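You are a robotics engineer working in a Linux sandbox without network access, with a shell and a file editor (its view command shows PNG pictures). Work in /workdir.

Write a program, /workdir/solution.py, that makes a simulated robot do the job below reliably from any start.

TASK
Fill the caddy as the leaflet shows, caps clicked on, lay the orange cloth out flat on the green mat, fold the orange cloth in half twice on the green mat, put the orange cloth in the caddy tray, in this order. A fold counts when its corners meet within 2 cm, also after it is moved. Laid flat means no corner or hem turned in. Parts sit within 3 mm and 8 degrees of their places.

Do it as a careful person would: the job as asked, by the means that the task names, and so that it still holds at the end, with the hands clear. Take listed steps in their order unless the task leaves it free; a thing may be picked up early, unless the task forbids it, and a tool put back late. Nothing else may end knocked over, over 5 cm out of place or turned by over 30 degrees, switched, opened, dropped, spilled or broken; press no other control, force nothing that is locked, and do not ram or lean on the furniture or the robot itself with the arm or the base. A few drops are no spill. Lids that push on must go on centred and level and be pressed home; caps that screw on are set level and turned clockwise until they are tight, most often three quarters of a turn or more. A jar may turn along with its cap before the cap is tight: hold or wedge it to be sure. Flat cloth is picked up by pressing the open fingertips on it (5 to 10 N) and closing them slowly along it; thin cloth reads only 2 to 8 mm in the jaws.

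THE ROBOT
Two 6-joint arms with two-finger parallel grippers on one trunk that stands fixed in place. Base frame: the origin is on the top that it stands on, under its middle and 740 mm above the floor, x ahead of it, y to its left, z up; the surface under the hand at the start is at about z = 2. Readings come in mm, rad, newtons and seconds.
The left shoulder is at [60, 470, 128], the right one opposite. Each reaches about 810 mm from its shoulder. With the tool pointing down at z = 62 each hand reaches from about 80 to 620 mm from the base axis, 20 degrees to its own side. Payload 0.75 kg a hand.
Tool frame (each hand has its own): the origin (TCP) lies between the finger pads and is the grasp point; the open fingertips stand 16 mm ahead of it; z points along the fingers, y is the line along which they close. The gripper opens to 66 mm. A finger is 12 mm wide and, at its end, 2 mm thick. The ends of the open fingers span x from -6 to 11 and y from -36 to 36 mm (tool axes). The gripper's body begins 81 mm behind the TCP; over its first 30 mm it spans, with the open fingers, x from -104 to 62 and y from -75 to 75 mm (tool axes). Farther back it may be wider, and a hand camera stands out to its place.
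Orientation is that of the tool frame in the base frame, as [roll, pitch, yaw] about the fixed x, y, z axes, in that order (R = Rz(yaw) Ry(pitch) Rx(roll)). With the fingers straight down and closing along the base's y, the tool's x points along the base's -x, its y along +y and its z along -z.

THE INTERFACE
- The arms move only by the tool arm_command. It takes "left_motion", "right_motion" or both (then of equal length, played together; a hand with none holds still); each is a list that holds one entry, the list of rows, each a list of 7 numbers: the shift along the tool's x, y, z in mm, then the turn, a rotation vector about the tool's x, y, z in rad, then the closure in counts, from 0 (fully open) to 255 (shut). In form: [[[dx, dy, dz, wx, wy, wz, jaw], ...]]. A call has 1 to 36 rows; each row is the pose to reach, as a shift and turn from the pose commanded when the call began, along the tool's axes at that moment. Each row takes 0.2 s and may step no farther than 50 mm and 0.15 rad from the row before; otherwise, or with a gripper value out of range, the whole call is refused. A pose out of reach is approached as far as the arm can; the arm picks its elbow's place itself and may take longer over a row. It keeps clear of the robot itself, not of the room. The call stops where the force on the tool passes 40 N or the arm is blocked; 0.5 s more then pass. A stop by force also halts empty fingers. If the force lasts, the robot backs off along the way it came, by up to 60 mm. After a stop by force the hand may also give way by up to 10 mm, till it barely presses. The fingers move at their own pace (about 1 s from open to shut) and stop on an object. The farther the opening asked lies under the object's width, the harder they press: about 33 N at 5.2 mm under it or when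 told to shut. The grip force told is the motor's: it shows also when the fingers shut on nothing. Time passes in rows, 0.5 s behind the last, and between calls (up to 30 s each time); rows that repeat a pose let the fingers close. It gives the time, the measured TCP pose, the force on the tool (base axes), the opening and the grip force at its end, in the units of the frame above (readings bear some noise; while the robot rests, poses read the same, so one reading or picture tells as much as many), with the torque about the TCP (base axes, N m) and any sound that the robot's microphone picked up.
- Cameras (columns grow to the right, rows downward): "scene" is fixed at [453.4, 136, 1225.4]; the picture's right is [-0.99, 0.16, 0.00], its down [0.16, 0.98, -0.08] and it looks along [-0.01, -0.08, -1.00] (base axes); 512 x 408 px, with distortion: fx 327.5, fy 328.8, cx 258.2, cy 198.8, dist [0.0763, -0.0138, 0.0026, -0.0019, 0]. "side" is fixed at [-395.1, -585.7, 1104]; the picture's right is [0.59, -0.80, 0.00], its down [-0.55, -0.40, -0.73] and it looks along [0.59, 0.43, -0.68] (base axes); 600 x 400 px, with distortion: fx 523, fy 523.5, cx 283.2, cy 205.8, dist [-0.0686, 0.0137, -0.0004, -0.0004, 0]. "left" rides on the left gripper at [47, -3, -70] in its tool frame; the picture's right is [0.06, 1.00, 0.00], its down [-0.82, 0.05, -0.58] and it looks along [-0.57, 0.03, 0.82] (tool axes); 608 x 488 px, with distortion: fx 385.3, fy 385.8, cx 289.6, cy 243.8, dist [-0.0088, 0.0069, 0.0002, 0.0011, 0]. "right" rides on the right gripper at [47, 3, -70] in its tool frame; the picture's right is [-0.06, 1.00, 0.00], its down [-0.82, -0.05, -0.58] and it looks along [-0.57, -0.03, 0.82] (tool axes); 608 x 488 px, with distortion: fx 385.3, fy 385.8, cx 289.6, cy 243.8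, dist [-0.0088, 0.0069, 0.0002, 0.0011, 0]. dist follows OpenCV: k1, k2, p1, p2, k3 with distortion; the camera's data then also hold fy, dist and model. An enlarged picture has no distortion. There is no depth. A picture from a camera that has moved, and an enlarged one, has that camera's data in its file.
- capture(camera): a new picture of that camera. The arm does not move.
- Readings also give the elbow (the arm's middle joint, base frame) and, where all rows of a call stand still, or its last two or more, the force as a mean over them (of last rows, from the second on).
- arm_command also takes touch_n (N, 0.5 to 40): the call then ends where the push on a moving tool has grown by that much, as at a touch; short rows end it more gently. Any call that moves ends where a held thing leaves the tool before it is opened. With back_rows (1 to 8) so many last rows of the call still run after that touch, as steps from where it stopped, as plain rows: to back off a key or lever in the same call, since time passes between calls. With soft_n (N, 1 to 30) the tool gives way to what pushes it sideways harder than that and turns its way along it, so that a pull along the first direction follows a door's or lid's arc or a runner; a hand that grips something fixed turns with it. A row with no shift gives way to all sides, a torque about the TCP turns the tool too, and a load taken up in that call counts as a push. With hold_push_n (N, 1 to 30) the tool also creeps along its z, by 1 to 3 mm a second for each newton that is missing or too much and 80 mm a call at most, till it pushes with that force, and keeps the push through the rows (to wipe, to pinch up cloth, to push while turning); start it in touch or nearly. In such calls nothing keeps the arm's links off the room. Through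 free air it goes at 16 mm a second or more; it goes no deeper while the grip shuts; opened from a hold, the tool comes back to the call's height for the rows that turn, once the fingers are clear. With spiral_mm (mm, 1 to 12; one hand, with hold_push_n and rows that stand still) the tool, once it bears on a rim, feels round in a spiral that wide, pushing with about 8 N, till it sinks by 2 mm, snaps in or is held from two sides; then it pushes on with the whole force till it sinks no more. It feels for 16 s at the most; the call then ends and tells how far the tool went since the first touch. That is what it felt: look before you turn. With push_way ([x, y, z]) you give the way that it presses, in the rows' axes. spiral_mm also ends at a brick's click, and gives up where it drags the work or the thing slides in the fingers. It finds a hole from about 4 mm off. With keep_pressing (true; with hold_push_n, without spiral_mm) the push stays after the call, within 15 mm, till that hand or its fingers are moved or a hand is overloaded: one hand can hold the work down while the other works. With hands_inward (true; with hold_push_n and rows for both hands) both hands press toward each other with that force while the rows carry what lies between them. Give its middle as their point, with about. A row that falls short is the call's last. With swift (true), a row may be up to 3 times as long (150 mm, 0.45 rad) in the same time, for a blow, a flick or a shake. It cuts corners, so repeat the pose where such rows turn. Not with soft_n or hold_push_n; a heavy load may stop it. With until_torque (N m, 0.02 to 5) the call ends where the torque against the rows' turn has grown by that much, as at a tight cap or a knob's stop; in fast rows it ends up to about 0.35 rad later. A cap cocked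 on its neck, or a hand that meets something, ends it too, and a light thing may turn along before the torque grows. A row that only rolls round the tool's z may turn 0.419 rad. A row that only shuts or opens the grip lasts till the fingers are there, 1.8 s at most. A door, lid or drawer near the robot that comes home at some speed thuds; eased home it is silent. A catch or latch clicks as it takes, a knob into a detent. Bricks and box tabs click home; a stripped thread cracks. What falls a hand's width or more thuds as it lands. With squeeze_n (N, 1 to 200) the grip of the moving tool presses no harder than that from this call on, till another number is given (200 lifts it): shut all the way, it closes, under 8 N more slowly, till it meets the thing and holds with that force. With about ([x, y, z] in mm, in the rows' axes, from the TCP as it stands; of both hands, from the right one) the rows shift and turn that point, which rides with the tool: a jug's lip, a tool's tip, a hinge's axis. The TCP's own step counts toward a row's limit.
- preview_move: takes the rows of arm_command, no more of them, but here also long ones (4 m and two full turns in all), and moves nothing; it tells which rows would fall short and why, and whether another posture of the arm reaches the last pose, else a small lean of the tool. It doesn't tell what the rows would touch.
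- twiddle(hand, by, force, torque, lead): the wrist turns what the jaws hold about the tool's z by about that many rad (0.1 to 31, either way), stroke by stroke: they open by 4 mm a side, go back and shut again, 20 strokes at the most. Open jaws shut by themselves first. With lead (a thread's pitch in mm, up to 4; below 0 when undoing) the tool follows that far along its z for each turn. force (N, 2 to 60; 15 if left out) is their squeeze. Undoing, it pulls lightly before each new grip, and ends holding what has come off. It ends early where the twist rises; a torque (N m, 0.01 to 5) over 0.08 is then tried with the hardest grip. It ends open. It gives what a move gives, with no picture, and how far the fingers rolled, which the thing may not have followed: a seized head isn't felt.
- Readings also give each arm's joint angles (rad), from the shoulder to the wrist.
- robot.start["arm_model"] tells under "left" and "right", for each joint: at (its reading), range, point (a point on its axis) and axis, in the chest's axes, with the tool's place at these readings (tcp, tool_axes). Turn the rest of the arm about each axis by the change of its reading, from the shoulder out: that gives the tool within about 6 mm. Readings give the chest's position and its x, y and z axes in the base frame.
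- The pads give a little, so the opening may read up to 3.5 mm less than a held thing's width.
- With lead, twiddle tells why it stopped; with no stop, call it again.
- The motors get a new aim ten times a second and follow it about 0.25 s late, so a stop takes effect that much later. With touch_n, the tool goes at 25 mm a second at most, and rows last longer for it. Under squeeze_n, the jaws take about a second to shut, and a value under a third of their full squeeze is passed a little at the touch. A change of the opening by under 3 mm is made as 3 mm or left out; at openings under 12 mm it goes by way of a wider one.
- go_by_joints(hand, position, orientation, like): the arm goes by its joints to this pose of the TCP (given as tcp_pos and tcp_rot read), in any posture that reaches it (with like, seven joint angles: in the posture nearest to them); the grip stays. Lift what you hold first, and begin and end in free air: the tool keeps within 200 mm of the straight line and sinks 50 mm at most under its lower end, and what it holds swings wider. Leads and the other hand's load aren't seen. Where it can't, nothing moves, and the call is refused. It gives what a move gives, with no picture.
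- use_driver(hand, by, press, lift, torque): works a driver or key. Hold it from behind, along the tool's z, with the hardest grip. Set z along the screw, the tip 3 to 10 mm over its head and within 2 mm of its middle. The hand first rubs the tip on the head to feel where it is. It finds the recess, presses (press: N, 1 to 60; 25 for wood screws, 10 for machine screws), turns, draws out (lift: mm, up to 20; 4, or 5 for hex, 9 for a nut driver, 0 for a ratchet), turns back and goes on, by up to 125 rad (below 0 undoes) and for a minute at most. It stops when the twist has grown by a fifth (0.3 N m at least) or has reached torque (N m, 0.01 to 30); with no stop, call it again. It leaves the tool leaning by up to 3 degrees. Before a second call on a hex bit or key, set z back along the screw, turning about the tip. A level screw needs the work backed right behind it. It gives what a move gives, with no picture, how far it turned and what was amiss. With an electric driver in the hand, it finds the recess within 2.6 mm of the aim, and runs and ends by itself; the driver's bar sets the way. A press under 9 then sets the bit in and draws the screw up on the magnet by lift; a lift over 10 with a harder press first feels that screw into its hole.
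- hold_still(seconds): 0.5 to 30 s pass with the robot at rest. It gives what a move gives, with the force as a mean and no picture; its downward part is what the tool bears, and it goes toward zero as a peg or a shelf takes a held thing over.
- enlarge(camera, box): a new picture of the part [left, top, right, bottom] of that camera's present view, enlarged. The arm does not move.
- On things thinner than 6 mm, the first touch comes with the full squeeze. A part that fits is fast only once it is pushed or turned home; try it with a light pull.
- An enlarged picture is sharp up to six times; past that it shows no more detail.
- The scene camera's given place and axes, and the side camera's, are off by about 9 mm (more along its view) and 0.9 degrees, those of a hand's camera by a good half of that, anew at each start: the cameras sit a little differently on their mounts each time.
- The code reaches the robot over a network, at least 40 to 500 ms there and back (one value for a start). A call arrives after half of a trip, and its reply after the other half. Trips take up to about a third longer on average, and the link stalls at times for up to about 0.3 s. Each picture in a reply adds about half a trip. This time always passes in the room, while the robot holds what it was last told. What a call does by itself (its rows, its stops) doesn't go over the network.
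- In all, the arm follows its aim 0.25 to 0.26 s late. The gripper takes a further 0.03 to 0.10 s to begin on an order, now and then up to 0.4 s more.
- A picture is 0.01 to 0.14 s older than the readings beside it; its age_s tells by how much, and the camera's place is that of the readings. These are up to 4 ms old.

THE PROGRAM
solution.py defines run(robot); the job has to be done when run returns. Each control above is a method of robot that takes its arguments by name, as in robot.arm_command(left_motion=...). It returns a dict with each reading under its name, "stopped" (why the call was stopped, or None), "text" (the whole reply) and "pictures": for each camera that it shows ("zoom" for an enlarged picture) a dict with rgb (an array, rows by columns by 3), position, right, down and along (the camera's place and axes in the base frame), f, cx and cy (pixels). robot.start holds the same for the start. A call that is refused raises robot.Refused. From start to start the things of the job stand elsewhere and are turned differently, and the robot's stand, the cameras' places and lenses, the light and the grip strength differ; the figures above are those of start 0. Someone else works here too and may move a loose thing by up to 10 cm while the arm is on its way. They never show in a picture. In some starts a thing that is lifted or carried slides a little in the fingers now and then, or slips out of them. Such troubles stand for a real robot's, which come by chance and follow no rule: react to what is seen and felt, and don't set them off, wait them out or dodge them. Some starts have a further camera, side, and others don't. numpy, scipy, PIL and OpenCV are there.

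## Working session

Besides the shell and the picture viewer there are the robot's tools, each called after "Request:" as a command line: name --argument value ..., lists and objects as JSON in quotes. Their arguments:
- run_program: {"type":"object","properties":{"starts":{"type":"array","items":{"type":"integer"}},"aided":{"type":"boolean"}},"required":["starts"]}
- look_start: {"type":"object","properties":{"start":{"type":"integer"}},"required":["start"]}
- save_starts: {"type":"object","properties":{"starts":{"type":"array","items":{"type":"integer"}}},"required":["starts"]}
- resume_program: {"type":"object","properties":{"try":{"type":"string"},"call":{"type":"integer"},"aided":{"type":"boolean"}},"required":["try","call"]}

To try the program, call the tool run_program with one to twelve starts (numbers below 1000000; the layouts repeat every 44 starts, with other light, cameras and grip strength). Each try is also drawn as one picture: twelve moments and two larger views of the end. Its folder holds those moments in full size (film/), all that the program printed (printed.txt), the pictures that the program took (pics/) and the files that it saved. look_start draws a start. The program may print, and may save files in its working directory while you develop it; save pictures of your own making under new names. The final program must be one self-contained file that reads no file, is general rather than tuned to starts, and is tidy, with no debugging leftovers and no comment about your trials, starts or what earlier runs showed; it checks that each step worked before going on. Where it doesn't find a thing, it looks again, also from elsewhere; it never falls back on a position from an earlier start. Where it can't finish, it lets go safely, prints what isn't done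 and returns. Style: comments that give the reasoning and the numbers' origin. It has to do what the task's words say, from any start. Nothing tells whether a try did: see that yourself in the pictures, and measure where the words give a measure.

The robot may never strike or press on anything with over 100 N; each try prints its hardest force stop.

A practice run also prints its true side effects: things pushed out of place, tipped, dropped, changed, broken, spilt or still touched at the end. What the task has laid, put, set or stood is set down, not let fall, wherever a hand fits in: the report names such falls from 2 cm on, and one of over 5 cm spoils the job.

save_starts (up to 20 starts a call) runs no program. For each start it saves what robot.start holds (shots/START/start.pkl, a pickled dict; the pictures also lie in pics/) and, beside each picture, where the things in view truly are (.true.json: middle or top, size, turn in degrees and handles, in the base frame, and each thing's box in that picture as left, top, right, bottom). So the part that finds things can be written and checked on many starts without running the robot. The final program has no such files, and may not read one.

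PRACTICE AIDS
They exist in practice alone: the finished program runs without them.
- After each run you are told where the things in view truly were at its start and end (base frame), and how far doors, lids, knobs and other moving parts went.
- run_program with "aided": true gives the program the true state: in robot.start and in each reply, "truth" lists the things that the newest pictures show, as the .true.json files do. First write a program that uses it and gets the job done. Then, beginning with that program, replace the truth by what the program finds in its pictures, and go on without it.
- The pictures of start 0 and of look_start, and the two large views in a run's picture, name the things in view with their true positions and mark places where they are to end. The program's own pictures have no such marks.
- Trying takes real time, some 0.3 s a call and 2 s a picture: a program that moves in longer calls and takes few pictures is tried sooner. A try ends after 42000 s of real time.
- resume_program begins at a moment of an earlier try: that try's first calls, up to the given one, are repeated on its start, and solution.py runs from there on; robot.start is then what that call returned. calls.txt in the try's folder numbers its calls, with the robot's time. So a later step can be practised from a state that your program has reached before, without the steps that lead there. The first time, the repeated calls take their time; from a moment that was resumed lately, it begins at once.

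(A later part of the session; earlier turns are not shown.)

View /workdir/v/a.png

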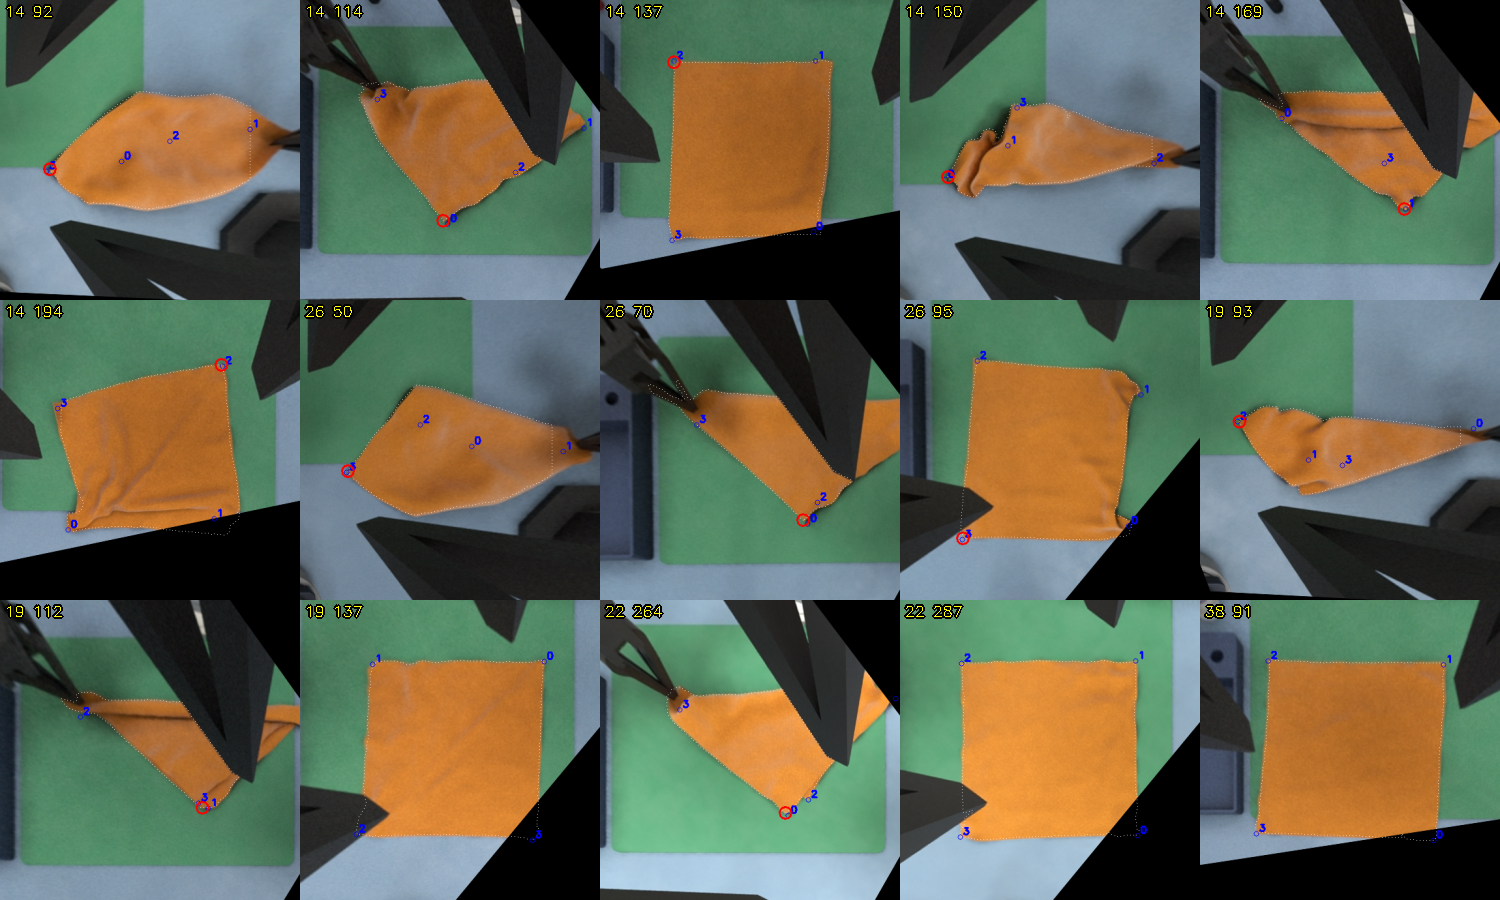

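```bash
cd /workdir; python3 kl.py 050 all | cut -c1-520 | head -12; grep -n "VARIANT\|variant" -r f_cloth_v3.py x3*.py | head
```

```text
2  VARIANT 1 #38[0.17/0.22] trailc1:4. #60[0.41/0.43] P(c1:12 c3:5).t282/219 #87[0.46/0.47] P(c0:3 c3:4)xxx !the pinch missed the cloth #135[0.44/0.45] P(c1:17 c3:5).t289/219 #162[0.46/0.47] P(c0:3 c3:43)x.t183/149 #199[0.60/0.63] trailc1:2. #217[0.39/0.4] P(c1:3 c3:8).t303/247 #242[0.46/0.48] P(c1:4 c3:32).t299/272 #266[0.49/0.51] P(c1:2 c3:3).t299/270 #290[0.49/0.51] P(c1:2 c3:42).t300/286 #313[0.49/0.5] P(c1:2 c3:12).t295/267 #337[0.48/0.49] P(c1:3 c3:27).t292/278 #360[0.48/0.49] trailc1:1. #377[0.51/0.53] P(c1:
4  VARIANT 0 #38[0.19/0.21] trailc3:2. !a move was stopped: stopped in r #53[0.20/0.2] trailc1:2. #74[0.38/0.38] P(c1:25 c3:2).t299/182 #104[0.53/0.54] P(c2:2 c3:5).t219/190 !a move was stopped: stopped in r #131[0.92/0.93] SMOOTH #147[0.95/0.95] SMOOTH #165[0.96/0.99] SMOOTH #184[0.97/0.99] SMOOTH #203[0.97/0.98] P(c3:3 c0:2).xx !the pinch missed the cloth #245[0.94/0.95] SMOOTH #260[0.98/0.98] SMOOTH #278[0.98/0.98] SMOOTH #297[0.98/1.0] SMOOTH #316[0.99/0.98] P(c3:2 c0:4)x.t208/193 #354[0.95/0.97] SMOOTH #370[0.
7  VARIANT 0 #38[0.16/0.18] trailc1:17. #58[0.27/0.29] trailc3:24. #76[0.31/0.34] trailc2:96. #96[0.32/0.35] P(c2:59 c0:13).t293/190 #125[0.38/0.4] trailc1:2. #143[0.47/0.49] P(c1:2 c3:3).t306/263 #167[0.55/0.58] P(c2:8 c3:6)x !a hand has no room there #190[0.55/0.57] P(c1:2 c3:45).t299/271 #214[0.53/0.55] P(c1:1 c2:4)x.t221/187 #249[0.89/0.9] SMOOTH #266[0.93/0.96] SMOOTH #284[0.95/0.95] SMOOTH #302[0.96/0.98] SMOOTH #318[0.96/0.97] P(c1:1 c0:3).t219/199 #347[0.96/0.98] SMOOTH #363[0.96/0.98] SMOOTH #378[0.98/1.0]
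9  VARIANT 0 #38[0.17/0.21] trailc3:3. #54[0.35/0.36] trailc1:1. #76[0.43/0.45] P(c0:39 c2:85).t301/232 #104[0.39/0.41] P(c0:1 c2:3)xx.t229/181 #157[0.60/0.62] P(c1:3 c2:41).t220/193 #189[0.89/0.9] SMOOTH #207[0.95/0.96] SMOOTH #223[0.93/0.94] SMOOTH #241[0.96/0.98] SMOOTH #259[0.96/0.97] P(c1:1 c0:4).t218/201 #288[0.93/0.94] SMOOTH #304[0.97/0.98] SMOOTH #322[0.97/0.98] SMOOTH #338[0.99/1.0] SMOOTH #356[0.99/1.0] P(c1:3 c2:2).t211/195 #383[0.91/0.91] SMOOTH #401[0.94/0.94] SMOOTH #418[0.98/0.99] SMOOTH #436[0.98/0
10  VARIANT 1 #38[0.17/0.19] trailc3:4. !a move was stopped: stopped in r #53[0.17/0.19] trailc1:2. !the right hand cannot reach [314 #75[0.16/0.18] trailc3:90. #94[0.33/0.35] trailc1:3. #114[0.35/0.37] P(c1:3 c3:2).t297/251 #143[0.43/0.46] P(c1:2 c3:54).t292/249 #174[0.45/0.49] P(c1:3 c3:2).t307/266 #201[0.46/0.5] trailc3:4xx. #237[0.31/0.33] P(c3:53 c1:4).t301/235 #264[0.47/0.47] trailc1:3. #286[0.39/0.42] P(c1:2 c3:2).t305/263 #315[0.46/0.49] P(c1:2 c3:47)xx.t294/271 #356[0.50/0.52] P(c1:2 c3:2).t310/267 #384[0.
14  VARIANT 1 #38[0.17/0.19] trailc1:3. #58[0.58/0.59] P(c1:45 c3:5)x.t300/257 #92[0.53/0.55] P(c1:32 c3:3).t306/276 #116[0.50/0.51] P(c1:15 c3:3).t302/272 #139[0.55/0.55] P(c2:4 c3:2).t312/232 #170[0.34/0.38] P(c1:71 c2:3).t297/213 #200[0.53/0.55] P(c0:3 c2:3)x.t306/264 #235[0.42/0.44] trailc0:14. #252[0.35/0.37] P(c0:2 c2:18).t298/270 #274[0.52/0.54] P(c0:33 c2:25).t295/266 #299[0.53/0.55] P(c0:3 c2:22).t306/263 #324[0.51/0.54] P(c0:6 c2:59). !a move was stopped: stopped in r #345[0.50/0.51] P(c3:42 c2:45).t181/1
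19  VARIANT 1 #38[0.16/0.2] trailc1:3. #57[0.27/0.3] trailc1:3. !a move was stopped: stopped in r #74[0.27/0.3] trailc3:4. #95[0.60/0.62] P(c3:2 c1:2).t300/272 #122[0.58/0.61] P(c3:78 c1:13).t303/267 #148[0.51/0.55] P(c3:2 c1:12).t299/262 #176[0.54/0.57] P(c3:3 c1:36)x !a move was stopped: stopped in r #197[0.53/0.56] P(c3:48 c1:44)x.t293/259 #234[0.55/0.58] P(c3:4 c1:60).t301/277 #260[0.52/0.54] trailc0:3x. #289[0.41/0.44] P(c0:12 c2:4)x.t299/248 #325[0.48/0.5] P(c0:11 c2:40). !a move was stopped: stopped in r #34
22  VARIANT 0 #38[0.16/0.2] trailc1:2. #58[0.38/0.39] P(c1:16 c3:2).t301/231 #85[0.40/0.43] P(c1:13 c3:36)xxx !the pinch missed the cloth #129[0.39/0.42] P(c1:35 c3:3).t299/243 #155[0.45/0.48] P(c1:3 c3:2).t302/266 #180[0.46/0.48] P(c1:2 c0:5)x.t208/186 #214[0.93/0.94] SMOOTH #232[0.96/0.98] SMOOTH #250[0.97/0.99] SMOOTH #268[0.98/1.0] SMOOTH #287[0.97/0.99] P(c1:3 c2:3).t222/207 #317[0.96/0.96] SMOOTH #332[0.97/0.97] SMOOTH #350[0.98/0.98] FLAT. !a move was stopped: stopped in r
26 
38  VARIANT 1 #38[0.18/0.2] trailc1:5. #58[0.47/0.48] P(c1:2 c3:17). !a move was stopped: stopped in r #79[0.47/0.48] P(c1:0 c3:17).t300/215 !a hand has no room there #105[0.47/0.47] P(c1:40 c3:10).t295/239 !a hand has no room there #132[0.45/0.45] P(c1:5 c3:24).t292/228 #157[0.42/0.43] trailc1:67. #174[0.45/0.46] P(c1:41 c3:34).t300/243 !a hand has no room there #200[0.48/0.48] trailc2:3x. #225[0.45/0.48] P(c2:2 c0:2).t293/251 #250[0.42/0.44] P(c2:4 c0:44).t306/292 #273[0.44/0.46] P(c1:14 c0:10).t234/207 #299[0.83
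f_cloth_v3.py:442:            pinches = [self.plan_pinch(arm, outline, vertex, across if self.variant and across @ vertex.outward > 0.45 else vertex.outward, angle)
```

```bash
cd /workdir; sed -n 95,305p src/a_core.py; grep -n "#2[12][0-9] \|#23[0-9] " runs/053_start14/out.txt | cut -c1-260 | head -20
```

```text
    def depth(self, points):
        return (np.asarray(points) - self.position) @ self.axes[:, 2]

    def project(self, points):
        local = (np.asarray(points, float) - self.position) @ self.axes
        # The lens model holds only near the picture, so what lies far outside is pinned there.
        x, y = (np.clip(local[..., k] / np.maximum(local[..., 2], 1e-3), -1.5, 1.5) for k in (0, 1))
        k1, k2, p1, p2, k3 = self.dist
        r2 = x * x + y * y
        gain = 1 + r2 * (k1 + r2 * (k2 + r2 * k3))
        bent = np.stack([x * gain + 2 * p1 * x * y + p2 * (r2 + 2 * x * x),
                         y * gain + p1 * (r2 + 2 * y * y) + 2 * p2 * x * y], -1)
        return bent * self.focus + self.middle

    def sees(self, points, margin=3):
        pixels = self.project(points)
        size = np.array(self.rgb.shape[1::-1])
        return (self.depth(points) > 20) & np.all((pixels >= margin) & (pixels <= size - 1 - margin), -1)

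    def rays(self, pixels):
        matrix = np.array([[self.focus[0], 0, self.middle[0]], [0, self.focus[1], self.middle[1]], [0, 0, 1]])
        pixels = np.asarray(pixels, float)
        flat = cv2.undistortPoints(pixels.reshape(-1, 1, 2), matrix, self.dist).reshape(-1, 2)
        return (np.c_[flat, np.ones(len(flat))] @ self.axes.T).reshape(pixels.shape[:-1] + (3,))

    def on_plane(self, pixels, z):
        rays = self.rays(pixels)
        return self.position + rays * ((z - self.position[2]) / rays[..., 2])[..., None]


def sample(image, pixels, order=1):
    return map_coordinates(image, [pixels[..., 1], pixels[..., 0]], order=order, mode="nearest")


# ---------------------------------------------------------------------------
# One arm: its kinematics, and how the truth and the command differ from its readings.
# ---------------------------------------------------------------------------

# Shoulder to elbow, elbow to wrist, wrist to TCP, the upper arm's kink and the joints' ranges,
# all from robot.start["arm_model"].  Joints: waist, shoulder, elbow, roll, pitch, roll.
UPPER_ARM, FOREARM, WRIST, KINK = 305.9, 300.0, 199.7, 0.1956
LOWEST = np.array([-3.0, -1.78, 0.20, -3.0, 0.05, -3.0])
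HIGHEST = np.array([3.0, 1.21, 3.05, 3.0, 2.15, 3.0])
FLANGE = np.array([[0, 0, 1], [0, 1, 0], [-1, 0, 0.0]])
# A soft joint stops short of its command: by its give times the arm's weight on it (rad per
# kg m) and by its friction (rad).  Both are first guesses; Arm.learn() refines them.
GIVE = np.array([0, -0.018, -0.027, -0.3, 0, 0])
FRICTION = np.array([0.005, 0.010, 0.0105, 0.0035, 0.006, 0.007])
# How much each joint yields to a torque, against the others.
SOFTNESS = np.array([1, 1, 1.5, 4, 4, 4])
# How far each error of an arm is to be expected from zero.  The task's text gives "some
# millimetres and 2 to 6 degrees" at the tool, and 5 mm and half a degree for a hand's camera.
ERROR_SPREAD = np.r_[0.015, [0.03] * 5,     # the joints' zeros
                     0.05, 0.05, 0.1, 0.1,  # bending under weight, shoulder to wrist pitch
                     4, 4, 4, 0.01, 0.01,   # the foot's place and tilt
                     [3.5] * 3, [0.006] * 3]  # the camera on its mount


class Arm:
    def __init__(self, name, start):
        self.name = name
        self.shoulder = np.array(start["arm_model"][name]["point"][1], float) + [0, 0, start["chest position"][2]]
        self.errors = np.zeros(len(ERROR_SPREAD))
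        # The left arm is the right one's mirror image, so three of its joints count backwards.
        self.signs = np.array([-1, 1, 1, -1, 1, -1]) if name == "left" else np.ones(6)
        self.jaw = 0
        self.read(start)
        self.way = np.zeros(6)
        self.lead = np.array([-FRICTION, 0 * FRICTION, FRICTION])
        self.goal = self.q
        self.aim = self.forward(self.q + GIVE * self.weight(self.q))
        self.aim_known = False
        self.target = None
        # The camera's mount as the task's text gives it: pitched by 35 degrees, rolled by 0.06 rad.
        roll = turn(Z * (-0.06 if name == "left" else 0.06))
        self.mount = (roll @ [47.0, 0, -70.0], roll @ turn(-Y * np.radians(35)) @ turn(Z * np.pi / 2))
        self.lens = Camera(start["pictures"][name])
        self.sightings, self.tips, self.gains = [], None, None

    def read(self, reply):
        self.reading = (np.array(reply[self.name + "_tcp_pos"], float),
                        Rotation.from_euler("xyz", reply[self.name + "_tcp_rot"]).as_matrix())
        self.q = np.array(reply[self.name + "_joint angles"])[[0, 1, 3, 4, 5, 6]] * self.signs
        self.width = reply[self.name + "_width"]
        self.force = np.array(reply[self.name + "_wrist_force"], float)

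    def links(self, q):
        """The tool's pose, and each joint's axis and a point on it."""
        waist = turn(Z * q[0])
        upper = waist @ turn(Y * (q[1] + KINK - np.pi / 2))
        fore = upper @ turn(Y * (q[2] - KINK))
        rolled = fore @ turn(X * q[3])
        hand = rolled @ turn(Y * q[4]) @ turn(X * q[5])
        elbow = self.shoulder + UPPER_ARM * upper[:, 0]
        wrist = elbow + FOREARM * fore[:, 0]
        return ((wrist + WRIST * hand[:, 0], hand @ FLANGE),
                np.array([Z, waist[:, 1], waist[:, 1], fore[:, 0], rolled[:, 1], hand[:, 0]]),
                np.array([self.shoulder, self.shoulder, elbow, wrist, wrist, wrist]))

    def forward(self, q):
        return self.links(q)[0]

    def inverse(self, pose):
        """The joints for a pose, with the wrist bent the way that it starts; None out of reach."""
        position, axes = pose
        wrist = position - WRIST * axes[:, 2] - self.shoulder
        cosine = (wrist @ wrist - UPPER_ARM ** 2 - FOREARM ** 2) / (2 * UPPER_ARM * FOREARM)
        if abs(cosine) > 1.04:
            return None
        bend = np.arccos(np.clip(cosine, -1, 1))
        rise = (np.arctan2(wrist[2], np.hypot(wrist[0], wrist[1]))
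                + np.arctan2(FOREARM * np.sin(bend), UPPER_ARM + FOREARM * np.cos(bend)))
        m = (turn(Z * bearing(wrist)) @ turn(Y * (bend - rise))).T @ axes @ FLANGE.T
        return np.array([bearing(wrist), np.pi / 2 - rise - KINK, bend + KINK, np.arctan2(m[1, 0], -m[2, 0]),
                         np.arccos(np.clip(m[0, 0], -1, 1)), np.arctan2(m[0, 1], m[0, 2])])

    def weight(self, q):
        """The arm's weight as a moment about each joint (kg m), from rough masses of its links."""
        (position, axes), joint_axes, points = self.links(q)
        centres = np.array([(points[1] + points[2]) / 2, (points[2] + points[3]) / 2, points[3],
                            position - 90 * axes[:, 2]])
        masses = np.array([1.0, 0.9, 0.3, 0.8]) * (np.array([2, 3, 5, 6]) > np.arange(6)[:, None])
        arms = masses @ centres - masses.sum(1)[:, None] * points
        return (arms[:, 0] * joint_axes[:, 1] - arms[:, 1] * joint_axes[:, 0]) / 1000

    def joint_errors(self, q):
        return self.errors[:6] + np.r_[0, self.errors[6:10], 0] * self.weight(q)

    def truly(self, q):
        """Where the tool truly is when the joints read q."""
        position, axes = self.forward(q + self.joint_errors(q))
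        tilt = turn([self.errors[13], self.errors[14], 0])
        return self.shoulder + self.errors[10:13] + tilt @ (position - self.shoulder), tilt @ axes

    def joints_for(self, pose, slack=0.0):
        """What the joints have to read for the tool to be truly at this pose; None out of reach.

        A joint that would pass its end by less than `slack` stays at that end.
        """
        tilt = turn([self.errors[13], self.errors[14], 0]).T
        true_q = self.inverse((self.shoulder + tilt @ (pose[0] - self.shoulder - self.errors[10:13]), tilt @ pose[1]))
        if true_q is None:
            return None
        q = true_q - self.joint_errors(true_q - self.errors[:6])
        return np.clip(q, LOWEST, HIGHEST) if np.all((q > LOWEST - slack) & (q < HIGHEST + slack)) else None

    def reaches(self, pose, elbow=0.45):
        """Whether the pose can be had with elbow and wrist bent; straight, they fall short of commands."""
        q = self.joints_for(pose)
        return q is not None and q[2] > elbow and q[4] > 0.22

    def read_camera(self, camera):
        """A picture's own pose is free of the readings' noise, so it gives the joints best."""
        axes = camera.axes @ self.mount[1].T
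        q = self.inverse((camera.position - axes @ self.mount[0], axes))
        if q is not None and np.abs(q - self.q).max() < 0.1:
            self.q = q

    def true_mount(self, errors=None):
        errors = self.errors if errors is None else errors
        return self.mount[0] + errors[15:18], turn(errors[18:21]) @ self.mount[1]

    def eye(self, pose):
        """The hand camera's pose when the tool is at this one."""
        offset, axes = self.true_mount()
        return pose[0] + pose[1] @ offset, pose[1] @ axes

    def eye_slopes(self, q):
        """How the hand camera shifts and turns with each of the arm's errors, as columns."""
        pose, joint_axes, points = self.links(q + self.joint_errors(q))
        eye, none = self.eye(pose)[0], np.zeros((3, 3))
        joints = np.c_[np.cross(joint_axes, eye - points), joint_axes].T
        tilts = np.c_[np.cross([X, Y], eye - self.shoulder), [X, Y]].T
        return np.c_[joints, (joints * self.weight(q))[:, 1:5], np.r_[np.eye(3), none], tilts,
                     np.r_[pose[1], none], np.r_[none, pose[1]]]

    @property
    def pose(self):
        return self.truly(self.q)

    def heading(self, point):
        return bearing(np.asarray(point)[:2] - self.shoulder[:2])

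    def sinking_way(self):
        """The way to shift the command so that the soft joints press straight down and don't wander."""
        (position, _), joint_axes, points = self.links(self.q)
        slopes = np.cross(joint_axes, position - points)
        # Friction holds part of the load, so that about 0.7 of the springs' give shows.
        return unit(0.7 * unit(-(SOFTNESS * slopes[:, 2]) @ slopes) - 0.3 * Z)

    def command_for(self, q):
        """The pose to command so that the joints go on to q, given the way that each goes."""
        change = q - self.goal
        self.way = np.where(np.abs(change) > 3e-4, np.sign(change), self.way)
        self.goal = np.where(np.abs(change) > 3e-4, q, self.goal)
        self.aim_q = q + GIVE * self.weight(q) + self.lead[self.way.astype(int) + 1, np.arange(6)]
        return self.forward(self.aim_q)

    def learn(self, start_q):
        """After a free move: what is left to the goal corrects the command or the joints' leads."""
        short = self.goal - self.q
        if not self.aim_known:
            # Pressing shifts the command by an amount that isn't told, but doesn't turn it.
            self.aim = (self.aim[0] + self.reading[0] - self.forward(self.goal)[0], self.aim[1])
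            self.aim_known = True
        elif np.abs(short).max() < 0.04:
            moved = np.abs(self.q - start_q) > 0.001
            self.lead[self.way.astype(int) + 1, np.arange(6)] += 0.6 * short * moved
            usual = np.outer([-1, 0, 1], FRICTION)
            self.lead = usual + np.clip(self.lead - usual, -0.015, 0.015)
75:  #212 no sighting left
76:  #213 sight right n=165 share=1.00 tip moved [-0.2 -0.3  0.1] rot 0.09
77:K #213 t=387 w=3360 |trail c0:8/0.62| [66.0, 66.0] |[[174, -166, 9], [249, -300, 1], [255, -512, 2], [270, -281, 1]] 0.45 38.0
78:K #219 t=399 w=3409 |shut | [66.0, 7.5] |[[195, -187, 27], [249, -302, 1], [253, -510, 2], [271, -281, 1]] 0.42 38.0
79:K #222 t=411 w=3502 |setback a move was stopped: out of reach | [66.0, 1.8] |[[223, -361, 14], [246, -234, 3], [320, -106, 11], [252, -253, 3]] 0.26 99.0
80:  #235 sight left n=136 share=1.00 tip moved [-0.  -0.4  0.4] rot 0.05
81:  #236 sight right n=152 share=1.00 tip moved [ 0.6 -0.1  0.3] rot 0.05
82:  #238 sight left n=60 share=1.00 tip moved [-0.  0. -0.] rot 0.02
83:  #239 sight right n=91 share=1.00 tip moved [ 0.4  0.2 -0. ] rot 0.02
```

```bash
cd /workdir; cat src/dev.py; sed -n 212,240p runs/053_start14/calls.txt | cut -c1-150
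```

```text
# ---- dev only ----
import builtins, pickle, time, traceback
np.set_printoptions(suppress=True,linewidth=200,precision=1)
def print(*a):
    with open('out.txt','a') as f: builtins.print(*a,file=f)
class Spy:
    def __init__(s,robot):
        s._r=robot; s.start=robot.start; s.Refused=robot.Refused; s.log=[]; s.t0=time.time(); s.last=robot.start; s.truth={}; s.npic=0; s.quiet=False
        s.note(robot.start); s.my=s.truth['green mat']['top'][1] if 'green mat' in s.truth else None
    def note(s,r):
        T=r.get('truth') or []
        for t in (T['things'] if isinstance(T,dict) else T): s.truth[t['name']]=t
    def __getattr__(s,k):
        f=getattr(s._r,k)
        def g(**kw):
            r=f(**kw); s.note(r)
            d={a:v for a,v in r.items() if a!='pictures'}; d.update(call=k,kw=kw,wall=time.time()-s.t0); s.log.append(d)
            if 'time_s' in r: s.last=r
            if k=='go_by_joints' and not s.quiet: print(f"  #{len(s.log)} t={r['time_s']} gbj {kw['hand']}",np.array(r[kw['hand']+'_tcp_pos'])-kw['position'],r['stopped'])
            if k=='arm_command' and not s.quiet:
                o={a:v for a,v in kw.items() if 'motion' not in a}
                for h in ('left','right'):
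                    if h+'_motion' in kw:
                        arm=getattr(DEV['rig'],h); arm.read(r); p=arm.pose[0]; m=kw[h+'_motion'][0]
                        print(f"  #{len(s.log)} t={r['time_s']} w={time.time()-s.t0:.0f} {h[0]} n={len(m)} jaw={m[-1][6]} p={p} err={(p-arm.target[0]) if arm.target else ''} F={r[h+'_wrist_force']} wd={r[h+'_width']} {o or ''}")
            if r.get('stopped'): print(f'     #{len(s.log)} TEXT',r['stopped'][:160])
            if 'heard' in r: print(f'     #{len(s.log)} SOUND',r['heard'])
            return r
        return g
DEV={}
def tw(p):
    """true base frame -> my frame"""
    rig=DEV['rig']; return rig.mat.world(np.array(p,float)-[374,rig.robot.my,0])
def tcloth(tag=''):
    c=DEV['rig'].robot.truth['orange cloth']; C=tw(c['own_corners'])
    if tag: print('  CLOTH',tag,C.round().astype(int).tolist(),c['lies_open'],c['top_z'])
    return C
def film(name,P,half=260):
    rig=DEV['rig']; r=rig.robot
    if name not in rig.fixed_cameras: return
    c=Camera(r.start['pictures'][name]); u=c.project(np.array(P,float)); k=half*c.focus[0]/c.depth(P); H,W=c.rgb.shape[:2]
    r.enlarge(camera=name,box=[int(v) for v in (max(0,u[0]-k*W/H),max(0,u[1]-k),min(W,u[0]+k*W/H),min(H,u[1]+k))])
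_lf=Rig.learn_from
def _learn_from(self,arm,camera):
    n=len(arm.sightings); c=_lf(self,arm,camera)
    if len(arm.sightings)>n:
        s=arm.sightings[-1][1]; d=s.change[:3]+np.cross(s.change[3:6],arm.pose[0]-s.camera.position)
        print(f'  #{len(self.robot.log)} sight {arm.name} n={s.count} share={s.share:.2f} tip moved {d} rot {length(s.change[3:6])*57.3:.2f}')
    else: print(f'  #{len(self.robot.log)} no sighting {arm.name}')
    return c
Rig.learn_from=_learn_from
def dev_run(robot,job):
    spy=Spy(robot); rig=DEV['rig']=Rig(spy)
    try: job(rig)
    except Exception: print(traceback.format_exc())
    finally: pickle.dump(spy.log,open('log.pkl','wb'))
def save_outline(o,tag,marks=()):
    """plan picture of an outline + its cameras, for offline work"""
    C=tcloth(); n=len(DEV['rig'].robot.log)+DEV.get('base',0); save_state()
    pickle.dump(dict(cams=[{k:v for k,v in c.__dict__.items() if k!="smooth"} for c in o.cameras],around=o.origin+330,C=C,mat=DEV['rig'].mat.place,tag=tag,marks=marks),open(f'o{n:03d}.pkl','wb'))
def save_state():
    rig=DEV['rig']; keep=lambda o,drop:{k:v for k,v in o.__dict__.items() if k not in drop}
    pickle.dump(dict(arms=[dict(keep(a,('sightings','lens')),sightings=[(q,dict(equations=s.equations,places=s.places,pose=(s.camera.position,s.camera.axes))) for q,s in a.sightings]) for a in rig.arms],
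        mat=rig.mat.place,anchor=rig.landmarks[0].place,caddy=rig.caddy.place,empty=rig.caddy.empty,my=rig.robot.my,truth=rig.robot.truth),open(f's{len(rig.robot.log)+DEV.get("base",0):03d}.pkl','wb'))
def resume_run(robot,job,run,call):
    import types
    st=pickle.load(open(f'/workdir/runs/{run}/s{call:03d}.pkl','rb')); start=pickle.load(open(f'/workdir/shots/{int(run.split("start")[1])%44}/start.pkl','rb'))
    spy=Spy(robot); spy.start=start; spy.truth=st['truth']; spy.my=st['my']; rig=DEV['rig']=Rig(spy); DEV['base']=call
    rig.caddy=Caddy(st['caddy']); rig.caddy.empty=st['empty']; rig.mat=Mat(st['mat'],rig.caddy); rig.mat.loose=.5; rig.surveyed=True; an=Caddy(st.get('anchor',st['caddy'])); an.stale=True; rig.landmarks=[an,rig.mat]
    for a,d in zip(rig.arms,st['arms']):
        a.__dict__.update(d); a.gains=d.get('gains'); a.sightings=[(q,types.SimpleNamespace(equations=s['equations'],places=s['places'],camera=a.lens.placed(*s['pose']))) for q,s in d['sightings']]
    try: job(rig)
    except Exception: print(traceback.format_exc())
    finally: pickle.dump(spy.log,open('log.pkl','wb'))
212 387.0 s capture
213 387.5 s capture
214 392.1 s arm_command
215 392.4 s capture
216 394.0 s arm_command
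217 395.4 s arm_command
218 396.8 s arm_command
219 398.7 s arm_command
220 402.9 s arm_command
221 406.9 s arm_command
222 411.1 s arm_command
223 412.1 s arm_command
224 413.1 s go_by_joints
225 414.1 s arm_command
226 417.5 s arm_command
227 419.1 s arm_command
228 420.1 s arm_command
229 421.1 s go_by_joints
230 422.1 s go_by_joints
231 426.1 s arm_command
232 430.4 s arm_command
233 433.4 s arm_command
234 435.8 s arm_command
235 436.1 s capture
236 436.6 s capture
237 439.4 s arm_command
238 439.7 s capture
239 440.3 s capture
240 443.5 s arm_command
```

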